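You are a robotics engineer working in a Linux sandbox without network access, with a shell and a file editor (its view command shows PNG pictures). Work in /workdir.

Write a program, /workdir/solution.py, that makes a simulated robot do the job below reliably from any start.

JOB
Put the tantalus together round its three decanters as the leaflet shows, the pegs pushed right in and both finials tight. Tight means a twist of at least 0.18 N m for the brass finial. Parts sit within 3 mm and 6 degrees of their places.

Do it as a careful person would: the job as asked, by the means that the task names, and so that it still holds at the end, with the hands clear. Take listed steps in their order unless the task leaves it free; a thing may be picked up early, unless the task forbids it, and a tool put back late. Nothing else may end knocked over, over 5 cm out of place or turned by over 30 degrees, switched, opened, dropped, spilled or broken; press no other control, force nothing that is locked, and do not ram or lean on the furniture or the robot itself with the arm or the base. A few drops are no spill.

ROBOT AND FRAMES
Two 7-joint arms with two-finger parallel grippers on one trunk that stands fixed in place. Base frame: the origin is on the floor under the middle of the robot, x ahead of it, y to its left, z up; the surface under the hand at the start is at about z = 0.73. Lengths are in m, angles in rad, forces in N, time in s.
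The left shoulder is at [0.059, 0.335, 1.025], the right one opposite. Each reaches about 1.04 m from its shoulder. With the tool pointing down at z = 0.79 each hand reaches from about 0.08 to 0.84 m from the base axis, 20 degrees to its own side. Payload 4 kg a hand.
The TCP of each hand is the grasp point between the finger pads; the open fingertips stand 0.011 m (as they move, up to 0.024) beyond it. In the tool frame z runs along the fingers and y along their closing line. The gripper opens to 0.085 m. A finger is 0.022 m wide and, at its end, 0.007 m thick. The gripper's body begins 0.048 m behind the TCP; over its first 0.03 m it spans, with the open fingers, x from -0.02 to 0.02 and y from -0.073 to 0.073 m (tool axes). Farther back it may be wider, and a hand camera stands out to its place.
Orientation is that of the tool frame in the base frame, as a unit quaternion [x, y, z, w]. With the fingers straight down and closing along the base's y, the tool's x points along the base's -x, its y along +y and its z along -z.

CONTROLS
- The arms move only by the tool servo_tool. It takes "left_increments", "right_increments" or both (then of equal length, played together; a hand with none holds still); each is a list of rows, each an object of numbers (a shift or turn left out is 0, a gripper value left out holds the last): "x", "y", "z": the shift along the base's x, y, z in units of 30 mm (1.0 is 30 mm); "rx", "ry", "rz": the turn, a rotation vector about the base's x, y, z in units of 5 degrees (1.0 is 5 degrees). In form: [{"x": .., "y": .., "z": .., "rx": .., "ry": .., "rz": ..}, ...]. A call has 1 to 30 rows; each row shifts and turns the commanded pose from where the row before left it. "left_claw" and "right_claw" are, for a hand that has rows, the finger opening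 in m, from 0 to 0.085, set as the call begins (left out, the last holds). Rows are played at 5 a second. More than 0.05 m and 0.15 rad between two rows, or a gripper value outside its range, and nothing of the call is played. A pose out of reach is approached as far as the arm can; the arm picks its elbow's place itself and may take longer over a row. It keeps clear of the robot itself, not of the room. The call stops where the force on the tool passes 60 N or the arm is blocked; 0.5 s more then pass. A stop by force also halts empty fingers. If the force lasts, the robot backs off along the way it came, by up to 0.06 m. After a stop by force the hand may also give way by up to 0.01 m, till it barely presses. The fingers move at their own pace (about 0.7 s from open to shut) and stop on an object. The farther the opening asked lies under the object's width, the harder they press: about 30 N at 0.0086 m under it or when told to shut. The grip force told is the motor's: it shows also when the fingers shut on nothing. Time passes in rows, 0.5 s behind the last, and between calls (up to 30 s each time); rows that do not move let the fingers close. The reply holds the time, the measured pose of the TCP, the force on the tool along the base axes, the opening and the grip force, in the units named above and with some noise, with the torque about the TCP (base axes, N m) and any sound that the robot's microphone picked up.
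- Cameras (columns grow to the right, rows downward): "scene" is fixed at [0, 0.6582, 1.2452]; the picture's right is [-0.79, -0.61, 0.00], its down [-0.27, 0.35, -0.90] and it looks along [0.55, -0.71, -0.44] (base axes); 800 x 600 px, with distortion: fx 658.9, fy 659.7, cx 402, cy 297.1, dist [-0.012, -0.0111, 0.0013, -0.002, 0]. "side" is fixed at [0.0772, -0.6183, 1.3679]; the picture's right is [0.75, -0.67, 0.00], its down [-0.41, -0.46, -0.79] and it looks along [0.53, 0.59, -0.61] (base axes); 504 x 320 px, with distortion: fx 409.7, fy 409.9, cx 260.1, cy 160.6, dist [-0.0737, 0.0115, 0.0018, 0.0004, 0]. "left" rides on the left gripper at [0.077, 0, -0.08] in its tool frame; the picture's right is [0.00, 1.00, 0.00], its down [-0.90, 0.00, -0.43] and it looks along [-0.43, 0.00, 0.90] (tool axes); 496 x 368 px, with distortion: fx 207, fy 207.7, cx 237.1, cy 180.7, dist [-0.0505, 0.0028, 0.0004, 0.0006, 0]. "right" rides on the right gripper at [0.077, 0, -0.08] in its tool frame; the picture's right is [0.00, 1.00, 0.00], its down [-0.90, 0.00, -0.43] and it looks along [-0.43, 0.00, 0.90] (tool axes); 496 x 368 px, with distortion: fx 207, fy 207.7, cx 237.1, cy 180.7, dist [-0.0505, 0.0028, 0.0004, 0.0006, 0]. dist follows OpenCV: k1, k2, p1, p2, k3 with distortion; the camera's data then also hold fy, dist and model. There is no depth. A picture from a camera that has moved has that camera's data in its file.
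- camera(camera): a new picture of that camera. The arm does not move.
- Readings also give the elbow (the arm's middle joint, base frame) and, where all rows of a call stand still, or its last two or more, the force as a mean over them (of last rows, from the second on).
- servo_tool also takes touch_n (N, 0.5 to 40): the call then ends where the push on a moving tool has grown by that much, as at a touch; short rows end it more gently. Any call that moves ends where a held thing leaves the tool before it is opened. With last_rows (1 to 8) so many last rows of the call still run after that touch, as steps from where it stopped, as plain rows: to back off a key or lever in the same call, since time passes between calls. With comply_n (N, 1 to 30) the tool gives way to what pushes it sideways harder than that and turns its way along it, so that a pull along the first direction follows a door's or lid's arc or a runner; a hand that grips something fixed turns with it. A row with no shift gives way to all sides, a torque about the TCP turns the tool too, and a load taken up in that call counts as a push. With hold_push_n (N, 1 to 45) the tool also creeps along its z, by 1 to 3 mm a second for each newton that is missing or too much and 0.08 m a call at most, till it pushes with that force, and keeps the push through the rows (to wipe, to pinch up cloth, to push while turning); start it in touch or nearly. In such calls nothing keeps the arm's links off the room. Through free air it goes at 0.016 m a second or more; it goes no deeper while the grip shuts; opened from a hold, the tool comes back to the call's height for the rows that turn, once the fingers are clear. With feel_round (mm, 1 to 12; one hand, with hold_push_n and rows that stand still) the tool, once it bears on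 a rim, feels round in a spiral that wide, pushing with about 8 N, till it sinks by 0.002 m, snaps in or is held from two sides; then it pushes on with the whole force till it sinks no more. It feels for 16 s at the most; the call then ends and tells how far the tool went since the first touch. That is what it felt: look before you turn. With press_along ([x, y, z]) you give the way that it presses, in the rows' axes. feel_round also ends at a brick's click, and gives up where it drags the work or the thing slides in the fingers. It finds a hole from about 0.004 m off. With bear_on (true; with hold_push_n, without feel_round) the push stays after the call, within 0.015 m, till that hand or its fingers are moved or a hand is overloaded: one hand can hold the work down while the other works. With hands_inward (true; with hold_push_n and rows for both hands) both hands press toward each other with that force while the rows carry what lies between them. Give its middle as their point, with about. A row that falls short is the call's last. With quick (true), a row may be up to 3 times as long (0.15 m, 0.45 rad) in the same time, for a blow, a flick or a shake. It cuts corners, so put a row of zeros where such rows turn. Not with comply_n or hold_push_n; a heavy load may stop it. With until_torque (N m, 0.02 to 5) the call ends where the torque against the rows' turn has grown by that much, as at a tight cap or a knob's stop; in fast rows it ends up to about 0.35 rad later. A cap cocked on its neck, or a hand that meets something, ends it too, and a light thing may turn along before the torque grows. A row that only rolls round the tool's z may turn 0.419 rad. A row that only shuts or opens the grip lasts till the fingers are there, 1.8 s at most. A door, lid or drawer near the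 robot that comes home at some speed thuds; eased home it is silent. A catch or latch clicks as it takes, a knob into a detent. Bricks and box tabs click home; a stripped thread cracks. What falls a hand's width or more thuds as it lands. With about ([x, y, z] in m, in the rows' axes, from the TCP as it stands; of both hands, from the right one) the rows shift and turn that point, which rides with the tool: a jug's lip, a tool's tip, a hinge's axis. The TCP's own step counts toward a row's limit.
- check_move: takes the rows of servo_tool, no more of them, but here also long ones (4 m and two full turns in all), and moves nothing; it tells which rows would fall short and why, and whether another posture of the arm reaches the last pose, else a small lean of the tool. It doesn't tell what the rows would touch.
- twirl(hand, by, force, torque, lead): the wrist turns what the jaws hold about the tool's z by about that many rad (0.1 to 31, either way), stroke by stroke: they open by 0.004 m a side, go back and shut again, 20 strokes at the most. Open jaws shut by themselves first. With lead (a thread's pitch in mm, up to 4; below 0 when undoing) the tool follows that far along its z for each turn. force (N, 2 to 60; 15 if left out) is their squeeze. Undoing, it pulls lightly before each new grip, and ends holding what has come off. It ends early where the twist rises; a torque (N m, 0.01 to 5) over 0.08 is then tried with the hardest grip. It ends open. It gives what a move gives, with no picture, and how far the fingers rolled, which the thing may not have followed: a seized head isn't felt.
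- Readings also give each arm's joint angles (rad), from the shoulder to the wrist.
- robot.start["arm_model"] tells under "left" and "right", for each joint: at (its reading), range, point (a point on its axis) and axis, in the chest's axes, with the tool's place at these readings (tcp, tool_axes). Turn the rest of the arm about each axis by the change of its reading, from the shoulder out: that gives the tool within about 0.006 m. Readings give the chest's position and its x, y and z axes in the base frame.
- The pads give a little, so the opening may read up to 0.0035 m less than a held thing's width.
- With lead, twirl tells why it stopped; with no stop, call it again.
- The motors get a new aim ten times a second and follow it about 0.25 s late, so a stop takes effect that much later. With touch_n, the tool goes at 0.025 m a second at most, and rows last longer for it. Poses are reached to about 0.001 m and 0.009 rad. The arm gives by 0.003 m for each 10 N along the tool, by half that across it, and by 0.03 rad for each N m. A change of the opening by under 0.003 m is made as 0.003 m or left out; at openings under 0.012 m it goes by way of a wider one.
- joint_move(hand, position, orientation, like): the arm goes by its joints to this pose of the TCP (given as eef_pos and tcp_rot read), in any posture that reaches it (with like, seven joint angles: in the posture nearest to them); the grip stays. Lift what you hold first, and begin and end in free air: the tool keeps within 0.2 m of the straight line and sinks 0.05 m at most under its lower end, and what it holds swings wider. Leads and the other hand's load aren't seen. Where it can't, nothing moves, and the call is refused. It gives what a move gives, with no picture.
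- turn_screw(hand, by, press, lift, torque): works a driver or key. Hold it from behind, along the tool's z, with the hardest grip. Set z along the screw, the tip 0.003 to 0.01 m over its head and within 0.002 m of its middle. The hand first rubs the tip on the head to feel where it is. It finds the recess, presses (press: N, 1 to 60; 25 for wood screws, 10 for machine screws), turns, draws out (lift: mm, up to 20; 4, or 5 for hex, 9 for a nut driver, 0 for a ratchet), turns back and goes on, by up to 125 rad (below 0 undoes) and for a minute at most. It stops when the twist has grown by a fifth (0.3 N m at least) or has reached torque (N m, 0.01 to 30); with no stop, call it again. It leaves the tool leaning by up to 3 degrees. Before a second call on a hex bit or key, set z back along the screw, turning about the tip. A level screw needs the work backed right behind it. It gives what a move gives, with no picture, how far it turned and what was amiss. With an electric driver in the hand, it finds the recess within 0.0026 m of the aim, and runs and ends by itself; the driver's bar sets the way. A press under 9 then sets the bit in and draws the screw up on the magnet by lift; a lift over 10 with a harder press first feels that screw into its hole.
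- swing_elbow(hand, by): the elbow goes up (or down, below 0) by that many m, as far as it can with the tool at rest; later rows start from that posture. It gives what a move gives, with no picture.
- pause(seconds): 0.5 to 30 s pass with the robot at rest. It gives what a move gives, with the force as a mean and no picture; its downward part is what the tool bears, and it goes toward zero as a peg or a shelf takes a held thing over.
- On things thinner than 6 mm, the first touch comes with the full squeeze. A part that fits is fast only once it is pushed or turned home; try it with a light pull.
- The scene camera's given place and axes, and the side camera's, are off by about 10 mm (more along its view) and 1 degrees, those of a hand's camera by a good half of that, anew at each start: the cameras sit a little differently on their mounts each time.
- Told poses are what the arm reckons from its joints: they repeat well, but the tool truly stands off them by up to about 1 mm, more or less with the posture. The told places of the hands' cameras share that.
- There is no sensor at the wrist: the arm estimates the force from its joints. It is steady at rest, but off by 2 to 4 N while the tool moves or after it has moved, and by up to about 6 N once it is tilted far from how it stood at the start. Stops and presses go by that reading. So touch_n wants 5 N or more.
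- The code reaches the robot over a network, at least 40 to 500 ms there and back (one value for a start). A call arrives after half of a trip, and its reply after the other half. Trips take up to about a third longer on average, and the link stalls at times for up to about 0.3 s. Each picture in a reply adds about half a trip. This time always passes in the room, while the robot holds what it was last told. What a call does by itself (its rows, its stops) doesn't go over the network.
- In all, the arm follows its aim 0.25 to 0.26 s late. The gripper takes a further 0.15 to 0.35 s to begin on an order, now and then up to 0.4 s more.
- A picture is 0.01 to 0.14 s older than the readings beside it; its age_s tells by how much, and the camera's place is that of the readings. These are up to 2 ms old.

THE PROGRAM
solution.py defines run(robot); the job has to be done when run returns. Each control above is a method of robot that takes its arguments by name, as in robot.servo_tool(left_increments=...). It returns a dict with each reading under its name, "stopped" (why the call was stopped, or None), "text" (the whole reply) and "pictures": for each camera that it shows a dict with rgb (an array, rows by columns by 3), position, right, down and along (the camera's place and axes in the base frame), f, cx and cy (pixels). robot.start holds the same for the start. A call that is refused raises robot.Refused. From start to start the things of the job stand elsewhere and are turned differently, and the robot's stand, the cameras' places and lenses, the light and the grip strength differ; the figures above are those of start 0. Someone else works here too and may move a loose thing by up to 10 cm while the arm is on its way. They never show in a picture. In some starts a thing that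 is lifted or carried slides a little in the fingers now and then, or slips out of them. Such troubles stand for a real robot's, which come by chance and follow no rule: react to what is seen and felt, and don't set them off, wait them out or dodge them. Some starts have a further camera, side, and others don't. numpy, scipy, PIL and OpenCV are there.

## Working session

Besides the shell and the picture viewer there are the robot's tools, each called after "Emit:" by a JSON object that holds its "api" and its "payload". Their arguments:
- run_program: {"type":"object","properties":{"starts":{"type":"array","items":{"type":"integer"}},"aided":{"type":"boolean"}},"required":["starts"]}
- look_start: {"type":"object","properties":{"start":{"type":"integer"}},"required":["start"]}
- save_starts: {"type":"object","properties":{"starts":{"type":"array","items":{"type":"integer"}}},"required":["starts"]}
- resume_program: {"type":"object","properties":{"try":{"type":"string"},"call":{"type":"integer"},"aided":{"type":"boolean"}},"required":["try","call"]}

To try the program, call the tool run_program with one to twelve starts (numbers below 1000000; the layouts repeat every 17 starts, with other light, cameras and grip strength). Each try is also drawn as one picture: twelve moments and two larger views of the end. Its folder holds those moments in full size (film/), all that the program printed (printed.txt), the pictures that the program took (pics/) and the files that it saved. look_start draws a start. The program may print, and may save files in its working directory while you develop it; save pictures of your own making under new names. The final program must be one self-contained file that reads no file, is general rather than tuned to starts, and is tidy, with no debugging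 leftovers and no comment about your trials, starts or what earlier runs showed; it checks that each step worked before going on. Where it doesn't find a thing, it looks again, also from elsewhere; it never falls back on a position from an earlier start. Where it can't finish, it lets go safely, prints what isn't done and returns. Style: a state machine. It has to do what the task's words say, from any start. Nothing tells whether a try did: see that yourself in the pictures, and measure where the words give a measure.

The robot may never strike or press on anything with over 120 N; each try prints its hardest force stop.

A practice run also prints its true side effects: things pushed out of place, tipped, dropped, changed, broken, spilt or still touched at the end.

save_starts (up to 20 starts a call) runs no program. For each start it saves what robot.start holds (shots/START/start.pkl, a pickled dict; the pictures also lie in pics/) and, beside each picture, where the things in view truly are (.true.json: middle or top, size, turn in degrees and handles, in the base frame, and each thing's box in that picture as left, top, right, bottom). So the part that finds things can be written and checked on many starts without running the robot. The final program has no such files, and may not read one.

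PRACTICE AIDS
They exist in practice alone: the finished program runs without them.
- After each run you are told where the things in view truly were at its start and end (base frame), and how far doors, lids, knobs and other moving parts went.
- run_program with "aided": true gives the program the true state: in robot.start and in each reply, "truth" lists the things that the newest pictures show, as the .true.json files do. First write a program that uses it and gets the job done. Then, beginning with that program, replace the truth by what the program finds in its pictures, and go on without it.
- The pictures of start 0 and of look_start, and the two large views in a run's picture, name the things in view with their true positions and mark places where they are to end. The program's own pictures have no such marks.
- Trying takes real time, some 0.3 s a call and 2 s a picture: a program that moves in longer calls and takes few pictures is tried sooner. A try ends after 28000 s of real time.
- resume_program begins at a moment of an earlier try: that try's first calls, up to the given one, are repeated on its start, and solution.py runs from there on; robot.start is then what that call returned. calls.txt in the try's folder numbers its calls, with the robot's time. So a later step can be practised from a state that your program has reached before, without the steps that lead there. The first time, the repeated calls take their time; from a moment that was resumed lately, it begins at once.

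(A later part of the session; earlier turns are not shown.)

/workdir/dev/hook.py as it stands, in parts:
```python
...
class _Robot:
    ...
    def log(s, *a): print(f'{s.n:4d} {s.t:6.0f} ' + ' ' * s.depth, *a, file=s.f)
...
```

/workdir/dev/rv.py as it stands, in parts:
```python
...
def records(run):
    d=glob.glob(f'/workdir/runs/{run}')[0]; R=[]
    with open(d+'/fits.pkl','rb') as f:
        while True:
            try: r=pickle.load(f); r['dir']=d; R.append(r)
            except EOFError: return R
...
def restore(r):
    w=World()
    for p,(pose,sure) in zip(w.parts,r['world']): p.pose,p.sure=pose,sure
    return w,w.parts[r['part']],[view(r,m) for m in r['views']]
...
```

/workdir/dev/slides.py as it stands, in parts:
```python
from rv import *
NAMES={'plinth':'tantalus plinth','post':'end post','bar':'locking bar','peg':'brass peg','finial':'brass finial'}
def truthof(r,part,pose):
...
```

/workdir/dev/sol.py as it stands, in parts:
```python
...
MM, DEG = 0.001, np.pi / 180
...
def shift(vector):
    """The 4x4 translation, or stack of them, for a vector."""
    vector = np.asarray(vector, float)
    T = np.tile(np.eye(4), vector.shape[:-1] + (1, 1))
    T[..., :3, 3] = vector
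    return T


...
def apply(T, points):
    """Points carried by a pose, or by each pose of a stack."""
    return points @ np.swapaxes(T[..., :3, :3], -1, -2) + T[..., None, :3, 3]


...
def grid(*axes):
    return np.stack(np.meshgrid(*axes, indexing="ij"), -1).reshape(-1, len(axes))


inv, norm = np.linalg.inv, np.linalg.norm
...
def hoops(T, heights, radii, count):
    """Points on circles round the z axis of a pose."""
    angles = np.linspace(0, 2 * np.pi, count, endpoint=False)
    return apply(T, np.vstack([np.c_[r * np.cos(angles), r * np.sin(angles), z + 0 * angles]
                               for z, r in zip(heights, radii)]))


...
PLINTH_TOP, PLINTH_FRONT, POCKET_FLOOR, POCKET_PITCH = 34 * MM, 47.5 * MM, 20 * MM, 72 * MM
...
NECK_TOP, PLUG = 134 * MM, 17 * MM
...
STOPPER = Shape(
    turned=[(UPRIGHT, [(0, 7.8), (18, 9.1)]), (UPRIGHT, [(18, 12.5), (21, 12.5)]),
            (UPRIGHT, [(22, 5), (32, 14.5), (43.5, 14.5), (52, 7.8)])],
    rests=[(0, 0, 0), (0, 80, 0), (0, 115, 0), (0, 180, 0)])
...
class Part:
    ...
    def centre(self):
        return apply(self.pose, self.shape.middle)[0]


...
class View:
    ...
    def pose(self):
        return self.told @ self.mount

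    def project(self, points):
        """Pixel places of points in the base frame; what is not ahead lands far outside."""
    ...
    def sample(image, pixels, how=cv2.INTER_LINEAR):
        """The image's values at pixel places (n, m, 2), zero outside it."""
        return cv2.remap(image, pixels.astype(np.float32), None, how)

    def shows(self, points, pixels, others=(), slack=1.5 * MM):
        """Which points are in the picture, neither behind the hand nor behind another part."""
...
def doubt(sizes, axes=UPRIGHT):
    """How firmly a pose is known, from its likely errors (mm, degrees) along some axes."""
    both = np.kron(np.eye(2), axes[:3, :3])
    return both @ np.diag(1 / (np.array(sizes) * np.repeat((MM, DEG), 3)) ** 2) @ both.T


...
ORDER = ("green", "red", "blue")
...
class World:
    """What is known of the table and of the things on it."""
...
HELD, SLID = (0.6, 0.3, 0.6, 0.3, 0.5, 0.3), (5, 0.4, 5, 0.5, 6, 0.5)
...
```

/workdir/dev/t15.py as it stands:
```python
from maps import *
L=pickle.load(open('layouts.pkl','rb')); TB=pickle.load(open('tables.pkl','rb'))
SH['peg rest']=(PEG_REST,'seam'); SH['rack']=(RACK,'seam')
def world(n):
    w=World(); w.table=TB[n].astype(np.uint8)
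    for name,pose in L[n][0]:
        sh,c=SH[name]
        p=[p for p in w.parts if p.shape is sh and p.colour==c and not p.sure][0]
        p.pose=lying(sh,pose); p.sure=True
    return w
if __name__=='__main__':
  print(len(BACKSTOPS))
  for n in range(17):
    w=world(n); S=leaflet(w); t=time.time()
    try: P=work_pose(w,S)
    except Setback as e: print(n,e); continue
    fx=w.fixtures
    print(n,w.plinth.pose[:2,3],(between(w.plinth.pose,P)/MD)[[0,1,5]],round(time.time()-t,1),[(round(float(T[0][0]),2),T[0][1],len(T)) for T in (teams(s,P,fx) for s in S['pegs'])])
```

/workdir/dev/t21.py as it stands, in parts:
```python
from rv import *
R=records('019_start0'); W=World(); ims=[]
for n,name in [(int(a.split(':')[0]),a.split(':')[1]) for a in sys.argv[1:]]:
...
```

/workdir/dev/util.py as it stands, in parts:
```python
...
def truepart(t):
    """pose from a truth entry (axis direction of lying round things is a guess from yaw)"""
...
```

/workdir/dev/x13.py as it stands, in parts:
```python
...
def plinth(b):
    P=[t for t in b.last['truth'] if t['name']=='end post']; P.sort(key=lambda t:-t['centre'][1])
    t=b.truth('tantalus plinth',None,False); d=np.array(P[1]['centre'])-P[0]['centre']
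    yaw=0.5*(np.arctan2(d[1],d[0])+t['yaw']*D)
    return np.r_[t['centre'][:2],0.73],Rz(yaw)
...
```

View /workdir/view/a.png

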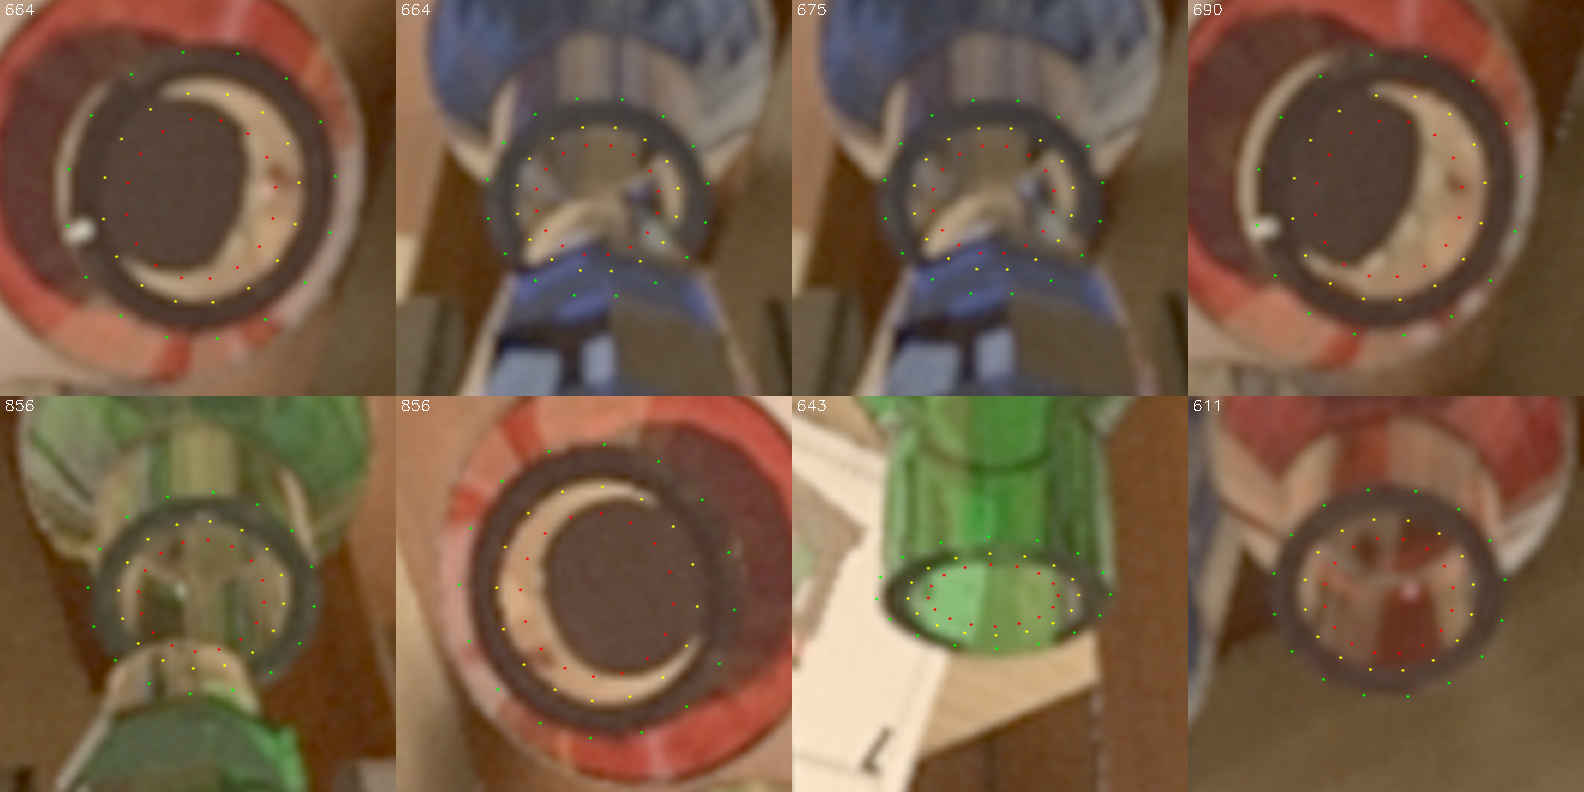

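```bash
cd /workdir/dev && cat > t22.py <<'EOF'
from rv import *
def find_mouth(views, pose, others):
    """grid search"""
    moves = grid(*[np.arange(-4, 4.1, 0.25) * MM] * 2, [0])
    rings = hoops(pose, [NECK_TOP] * 4, np.array([9.7, 11.6, 13.2, 15.1]) * MM, 32).reshape(4, 32, 3)
    score = -0.02 * (norm(moves, axis=1) / (2*MM)) ** 2
    for view in views:
        seen = view.shows(rings[1], view.project(rings[1]), others)
        if seen.sum()<8: return None,0
        light = np.log(view.light + 0.01)
        px = view.project(rings[:, None, seen] + moves[:, None])
        c = np.array([view.sample(light, p) for p in px])
        dark = np.median(np.concatenate(c[1:3], 1), axis=1)[:, None]
        unlike = norm(c - dark, axis=-1).clip(max=0.5).mean(-1) / 0.5
        score = score + unlike[0] + unlike[3] - unlike[1] - unlike[2]
    k = score.argmax()
    return shift(moves[k]) @ pose, score[k]
W=World()
for run in ('019_start0',):
    R=records(run); done=set()
    for r in R:
        p=W.parts[r['part']]
        if p.shape is not STOPPER or r['n'] in done or not np.allclose(r['extra'][0],doubt(HELD,r['views'][0][3]),rtol=0.05,atol=2e3): continue
        done.add(r['n'])
        if len(done)%3: continue
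        w,p,V=restore(r); v=V[-1]
        d=[d for d in w.decanters if d.colour==p.colour][0]
        T=[t for t in r['truth'] if t['name']==d.name]
        if not T or norm(np.array(T[0]['centre'][:2])-p.centre[:2])>0.02: continue
        k=ORDER.index(d.colour)-1
        home=w.plinth.pose@shift((k*POCKET_PITCH,0,POCKET_FLOOR))
        t0=time.time(); pose,s=find_mouth([v],home,[p])
        if pose is None: print(r['n'],'hidden'); continue
        print(r['n'],d.colour,'h',round((p.pose[2,3]-0.884)/MM),'home err',((home[:2,3]-T[0]['centre'][:2])/MM).round(1),'fit err',((pose[:2,3]-T[0]['centre'][:2])/MM).round(1),'score',round(s,2),'tilt',T[0].get('tilt'),round(time.time()-t0,2))
for run in ('019_start0','019_start7'):
    last={}
    for r in records(run):
        P=[t for t in r['truth'] or [] if t['name']=='tantalus plinth']
        for t in r['truth'] or []:
            if t['name']=='end post' and t['centre'][2]>0.83 and t['centre'][2]<0.846 and P:
                loc=apply(inv(truepart(P[0]).pose),np.array(t['centre']))[0]/MM; key=loc[0]>0; val=(tuple(t['centre']),t.get('tilt'),t['yaw'])
                if last.get(key)!=val: print(run,r['n'],loc.round(1),t.get('tilt'),t['yaw'],P[0]['yaw']); last[key]=val
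EOF
python3 t22.py
```

```text
666 blue h 18 home err [-0.7 -0. ] fit err [-0.2 -0. ] score 1.27 tilt 0 0.01
683 blue h 0 home err [-1.1 -0. ] fit err [ 0.1 -0.5] score 0.96 tilt 0 0.01
694 blue h 18 home err [-1.6 -0.3] fit err [ 0.2 -0.1] score 1.51 tilt 0 0.01
711 blue h 18 home err [-1.7 -0.2] fit err [0.1 0.1] score 1.45 tilt 0 0.01
728 hidden
745 blue h 6 home err [-1.5  0.6] fit err [0.2 0.9] score 1.18 tilt 0 0.01
756 blue h 18 home err [-1.8  0.5] fit err [0.5 0.8] score 1.54 tilt 0 0.01
770 blue h 19 home err [-1.7 -0.6] fit err [ 0.3 -0.1] score 1.5 tilt 0 0.01
781 blue h 18 home err [-1.6 -0.6] fit err [ 0.7 -0.1] score 1.39 tilt 0 0.01
796 blue h 18 home err [-1.6 -0.5] fit err [ 0.7 -0. ] score 1.0 tilt 0 0.01
808 blue h 18 home err [-1.4 -0. ] fit err [ 0.6 -0. ] score 1.47 tilt 0 0.02
863 green h 18 home err [-0.7  2. ] fit err [0.1 0.2] score 1.22 tilt 0 0.01
884 green h 1 home err [-0.4  2.2] fit err [-0.1  0.5] score 1.08 tilt 0 0.01
897 green h 0 home err [-0.6  1.9] fit err [0.1 0.4] score 1.12 tilt 0 0.01
915 green h 1 home err [-0.3  2.2] fit err [-0.3  0.2] score 1.1 tilt 0 0.01
930 green h 18 home err [-0.2  1.8] fit err [0.1 0.5] score 1.19 tilt 0 0.02
946 green h 18 home err [-0.4  2.2] fit err [-0.2  0.2] score 1.16 tilt 0 0.01
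964 green h 18 home err [-0.4  2.5] fit err [0.1 0.5] score 1.14 tilt 0 0.01
975 green h 18 home err [-0.3  2.1] fit err [-0.   0.1] score 1.2 tilt 0 0.01
993 green h 18 home err [-0.4  2. ] fit err [0.1 0.5] score 1.18 tilt 0 0.01
1053 green h 18 home err [-1.   1.4] fit err [0.3 0.4] score 1.0 tilt 0 0.02
1111 red h 18 home err [1.4 0. ] fit err [1.1 0.3] score 1.04 tilt 0 0.01
1169 blue h 18 home err [-1.4 -0.3] fit err [ 1.1 -0.5] score 1.36 tilt 0 0.01
1186 hidden
1203 hidden
1225 hidden
1240 hidden
1252 hidden
1261 hidden
1270 hidden
1282 hidden
1294 hidden
1308 hidden
1325 hidden
1362 blue h 18 home err [-2.1 -0.4] fit err [-1.6  1.1] score 0.99 tilt 0 0.01
1381 blue h 18 home err [-2.  0.] fit err [-1.5  1.3] score 0.94 tilt 0 0.01
1402 blue h 0 home err [-2.1 -0.3] fit err [-0.1  0.7] score 1.07 tilt 0 0.01
1422 blue h -6 home err [-2.  -0.5] fit err [0.2 2. ] score 1.01 tilt 0 0.01
019_start0 120 [-128.2    0.3  112.8] 0 87.0 -93.0
019_start0 123 [-128.2    0.3  111.8] 0 87.0 -93.0
019_start0 187 [128.1   0.7 112.8] 0 87.0 -93.0
019_start0 190 [128.1   0.7 111.8] 0 87.0 -93.0
019_start0 203 [-128.2    0.3  111.8] 0 87.0 -93.0
019_start0 203 [128.2  -0.3 111.8] 0 87.0 -93.0
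019_start0 354 [-128.2    0.3  111.8] 0 87.0 -93.0
019_start0 354 [127.1   0.7 111.8] 0 87.0 -93.0
019_start0 385 [-128.    -0.2  111.8] 0 89.0 -91.0
019_start0 385 [128.    0.2 111.8] 0 89.0 -91.0
019_start0 411 [-128.     0.   111.8] 0 90.0 -90.0
019_start0 411 [128.    0.  111.8] 0 90.0 -90.0
019_start0 469 [128.   -1.  111.8] 0 90.0 -90.0
019_start0 503 [-129.1    1.7  111.8] 0 89.0 -91.0
019_start0 503 [127.    0.2 111.8] 0 89.0 -91.0
019_start0 529 [-129.1    0.5  111.9] 0 88.0 -92.0
019_start0 529 [128.1   0.5 111.9] 0 88.0 -92.0
019_start0 991 [-129.1    1.5  111.9] 0 88.0 -92.0
019_start0 1150 [128.1  -0.5 111.9] 0 88.0 -92.0
019_start0 1472 [-129.1    0.5  111.9] 0 88.0 -92.0
019_start7 202 [-127.2   -0.9  112.9] 0 86.0 -94.0
019_start7 205 [-128.2   -0.9  111.9] 0 86.0 -94.0
019_start7 271 [127.2   0.9 112.9] 0 86.0 -94.0
019_start7 274 [127.2   0.9 111.9] 0 87.0 -94.0
019_start7 336 [128.3  -0.  112.9] 0 86.0 -94.0
019_start7 339 [128.3  -0.  111.9] 0 86.0 -94.0
019_start7 352 [-128.    -1.   111.8] 0 90.0 -90.0
019_start7 352 [128.    1.  111.8] 0 90.0 -90.0
019_start7 377 [128.    1.  111.8] 0 91.0 -90.0
019_start7 403 [-128.1    0.5  111.8] 0 92.0 -88.0
019_start7 403 [128.1   0.5 111.8] 0 92.0 -88.0
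```

```bash
cd /workdir/dev && cat t17.py mock.py; tail -40 ../runs/019_start7/log.txt | cut -c1-170
```

```text
from mock import *
import mock
def show(m,f='/workdir/view/a.png',extra=()):
    w=m.world; im=drawmap(w.around()+[Part('k',WORK_ROOM,'paper',k.pose) for k in m.keep_free],extra=extra)
    for u in px(FLOOR[::2,::2][w.table[::2,::2]>0]).astype(int):
        if 0<=u[0]<im.shape[1] and 0<=u[1]<im.shape[0] and im[u[1],u[0]].min()>200: im[u[1],u[0]]=(120,230,120)
    cv2.imwrite(f,cv2.resize(im,None,fx=1.2,fy=1.2))
def why(hand,T,sp,obs,ways=()):
    B=np.array([T,backed(T),*(shift(v)@T for v in ways)])
    return (to_states(hand,T)/MD).round(),np.array(posture(hand,T)),leeway(hand,to_states(hand,B)).round(2),{p.name:float(gaps(sp,B,[p]).min().round(3)) for p in obs if gaps(sp,B,[p]).min()<0.01},headroom(sp,T).round(4)
if __name__=='__main__':
  mock.T0=time.time(); m=Mock(15,True)
  m.make_room(); m.make_room(); m.posts(); show(m)
  w=m.world
  slot=m.open_slots('posts')[0]; home=slot.place(w.plinth.pose); part=[p for p in w.posts if not p.slot][0]
  for h,o in enumerate(HOLDS[POST][:10]):
    for k,s in enumerate(POST.spins):
        T=home@s@o.pose
        if T[0,2]>0: print(h,k,*why('right',T,hand_spheres(o.width+SLACK),w.around(part),[LIFT]))
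from t15 import *
import traceback
class Refused(Exception): pass
class Fake:
    Refused=Refused
    def __init__(s,n):
        s.start=pickle.load(open(f'/workdir/shots/{n}/start.pkl','rb')); s.t=0; s.calls=0
        s.pose={h:toolof(s.start,h) for h in HANDS}; s.w={h:0.085 for h in HANDS}
        s.tw={h:np.pi-OUTWARD[h]*s.start[h+'_joint angles'][6] for h in HANDS}; s.want=None; s.worst=1; s.f={h:np.zeros(3) for h in HANDS}
    def reply(s,stopped=None):
        r={'stopped':stopped,'time':s.t}
        for h in HANDS:
            r[h+'_eef_pos']=s.pose[h][:3,3]; r[h+'_tcp_rot']=Rotation.from_matrix(s.pose[h][:3,:3]).as_quat(); r[h+'_width']=s.w[h]
            r[h+'_joint angles']=[0]*6+[(np.pi-s.tw[h])*OUTWARD[h]]; r[h+'_force']=s.f[h]
        return r
    def servo_tool(s,**k):
        s.calls+=1; n=0
        for h in HANDS:
            rows=k.get(h+'_increments',[]); assert len(rows)<=30
            if h+'_increments' in k: assert rows
            t=0
            for row in rows:
                m=np.array([row.get(a,0) for a in ('x','y','z','rx','ry','rz')])*ROW_UNITS
                if norm(m[:3])>0.05 or norm(m[3:])>0.15: raise Refused(f'row {m}')
                s.pose[h]=moved(s.pose[h],m); s.tw[h]=wound(posture(h,s.pose[h])[3],s.tw[h])
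                t+=max(0.2,norm(m[:3])/0.025 if 'touch_n' in k else 0)
                s.worst=min(s.worst,leeway(h,to_states(h,s.pose[h],s.tw[h])))
            n=max(n,t)
            if h+'_claw' in k: s.w[h]=k[h+'_claw'] or s.want or 0
        s.t+=n+0.8
        return s.reply()
    def check_move(s,**k):
        for v in k.values(): assert len(v)<=30
        s.t+=0.3; return {}
    def twirl(s,hand,by,**k): s.t+=by*5; s.w[hand]=0.038; return s.reply('the twist at the wrist rose to the torque asked for' if by>5 else None)
class Mock(Job):
    def __init__(s,n,verbose):
        s.n=n; super().__init__(Fake(n)); s.world=world(n); s.steps=leaflet(s.world); s.v=verbose; s.legs=[]
    def survey(s):
        for p in s.world.parts: p.sure=True
        return 'make_room'
    def see(s,arm): s.robot.t+=0.5; return None
    def spot(s,part,views): pass
    def track(s,arm,view): pass
    def locate(s,slot,views): return slot.place(s.world.plinth.pose)
    def inspect(s,slot,views):
        home=s.locate(slot,views); off=between(UPRIGHT,inv(slot.part.shape.like(home,slot.part.pose))@slot.part.pose)
        if slot.part.shape is FINIAL and abs(off[2])<8*MM and s.robot.w and getattr(s,'tight',0): return 0
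        return off[2]*np.sign(slot.depth)
    def tighten(s,slot): s.tight=1; super().tighten(slot); s.tight=0
    def check(s):
        s.look_round(s.world.plinth.centre+0.1*Z,0.2); return 'finish'
    def lower(s,arm,goal): s.slide(arm,goal,4*MM,touch_n=7)
    def push(s,arm,ahead,distance,limit,stay=None):
        d=distance-(7*MM if limit>25 else 4*MM if limit==20 else 0)
        s.slide(arm,shift(ahead*d)@arm.pose); s.robot.t+=d/0.002; return d,limit>25
    def take(s,arm,part,leg):
        s.robot.want=leg.width
        s.legs.append(f"{part.name.split()[-1][:3]}{arm.hand[0].upper()}{'*' if leg.stop is not None else ''}")
        if s.v: print('  take',part.name,arm.hand,(to_states(arm.hand,leg.take)/MD).round(),'->',(to_states(arm.hand,leg.leave)/MD).round(),'stop' if leg.stop is not None else '',round(s.robot.t),round(time.time()-T0))
        try: super().take(arm,part,leg)
        finally: s.robot.want=None
    def move_plinth(s):
        s.robot.want=None; return super().move_plinth()
if __name__=='__main__':
    ns=[int(a) for a in sys.argv[1:] if a!='v']
    for n in ns:
        T0=time.time(); m=Mock(n,'v' in sys.argv)
        try: m.run()
        except Exception: traceback.print_exc(limit=-4)
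        print(f'== {n}: sim {m.robot.t:.0f} s, calls {m.robot.calls}, cpu {time.time()-T0:.0f}, leeway {m.robot.worst:.2f}',' '.join(m.legs),dict(m.setbacks),flush=True)
 411    648     short: left hand would fall short row 21, 22, 23, 24, 25, 26, 27, 28, 29, 30 (row 21: joint 6, 7 at its end (1 is at the shoulder); short by 0.006 m and 0
 413    650   go l [ 420  250 1080    0    0  180] n2 2s twist 18/-155
 414    650     short: left hand would fall short row 21, 22, 23, 24, 25, 26, 27, 28, 29, 30 (row 21: joint 6, 7 at its end (1 is at the shoulder); short by 0.006 m and 0
 414    650   SETBACK there is no clear path for the left hand
 414    650  RECOVER cpu 42
 416    652     short: left hand would fall short row 20, 21, 22, 23, 24, 25, 26, 27, 28, 29, 30 (row 20: joint 6, 7 at its end (1 is at the shoulder); short by 0.003 m a
 418    654   go l [ 420  250 1080    0    0  180] n2 2s twist 18/-155
 419    654     short: left hand would fall short row 20, 21, 22, 23, 24, 25, 26, 27, 28, 29, 30 (row 20: joint 6, 7 at its end (1 is at the shoulder); short by 0.003 m a
 419    654   SETBACK there is no clear path for the left hand
 419    654  RECOVER cpu 42
 421    657     short: left hand would fall short row 20, 21, 22, 23, 24, 25, 26, 27, 28, 29, 30 (row 20: joint 6, 7 at its end (1 is at the shoulder); short by 0.003 m a
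 423    658   go l [ 420  250 1080    0    0  180] n2 2s twist 18/-155
 424    658     short: left hand would fall short row 20, 21, 22, 23, 24, 25, 26, 27, 28, 29, 30 (row 20: joint 6, 7 at its end (1 is at the shoulder); short by 0.003 m a
 424    658   SETBACK there is no clear path for the left hand
 424    658  RECOVER cpu 42
 426    661     short: left hand would fall short row 20, 21, 22, 23, 24, 25, 26, 27, 28, 29, 30 (row 20: joint 6, 7 at its end (1 is at the shoulder); short by 0.003 m a
 428    663   go l [ 420  250 1080    0    0  180] n2 2s twist 19/-155
 429    663     short: left hand would fall short row 20, 21, 22, 23, 24, 25, 26, 27, 28, 29, 30 (row 20: joint 6, 7 at its end (1 is at the shoulder); short by 0.003 m a
 429    663   SETBACK there is no clear path for the left hand
 429    663  RECOVER cpu 42
 431    665     short: left hand would fall short row 20, 21, 22, 23, 24, 25, 26, 27, 28, 29, 30 (row 20: joint 6, 7 at its end (1 is at the shoulder); short by 0.003 m a
 433    667   go l [ 420  250 1080    0    0  180] n2 2s twist 19/-155
 434    667     short: left hand would fall short row 20, 21, 22, 23, 24, 25, 26, 27, 28, 29, 30 (row 20: joint 6, 7 at its end (1 is at the shoulder); short by 0.003 m a
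 434    667   SETBACK there is no clear path for the left hand
 434    667  RECOVER cpu 42
 436    669     short: left hand would fall short row 20, 21, 22, 23, 24, 25, 26, 27, 28, 29, 30 (row 20: joint 6, 7 at its end (1 is at the shoulder); short by 0.003 m a
 438    671   go l [ 420  250 1080    0    0  180] n2 2s twist 19/-155
 439    671     short: left hand would fall short row 20, 21, 22, 23, 24, 25, 26, 27, 28, 29, 30 (row 20: joint 6, 7 at its end (1 is at the shoulder); short by 0.003 m a
 439    671   SETBACK there is no clear path for the left hand
 439    671  RECOVER cpu 42
 441    673     short: left hand would fall short row 20, 21, 22, 23, 24, 25, 26, 27, 28, 29, 30 (row 20: joint 6, 7 at its end (1 is at the shoulder); short by 0.003 m a
 443    675   go l [ 419  250 1080    0    0  180] n2 2s twist 19/-155
 444    675     short: left hand would fall short row 20, 21, 22, 23, 24, 25, 26, 27, 28, 29, 30 (row 20: joint 6, 7 at its end (1 is at the shoulder); short by 0.003 m a
 444    675   SETBACK there is no clear path for the left hand
 444    675  GIVE_UP cpu 42
 444    675   RECOVER cpu 42
 446    678      short: left hand would fall short row 21, 22, 23, 24, 25, 26, 27, 28, 29, 30 (row 21: joint 6, 7 at its end (1 is at the shoulder); short by 0.006 m and 
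 448    680    go l [ 420  250 1080    0    0  180] n2 2s twist 19/-155
 449    680      short: left hand would fall short row 20, 21, 22, 23, 24, 25, 26, 27, 28, 29, 30 (row 20: joint 6, 7 at its end (1 is at the shoulder); short by 0.003 m 
 449    680    SETBACK there is no clear path for the left hand
```

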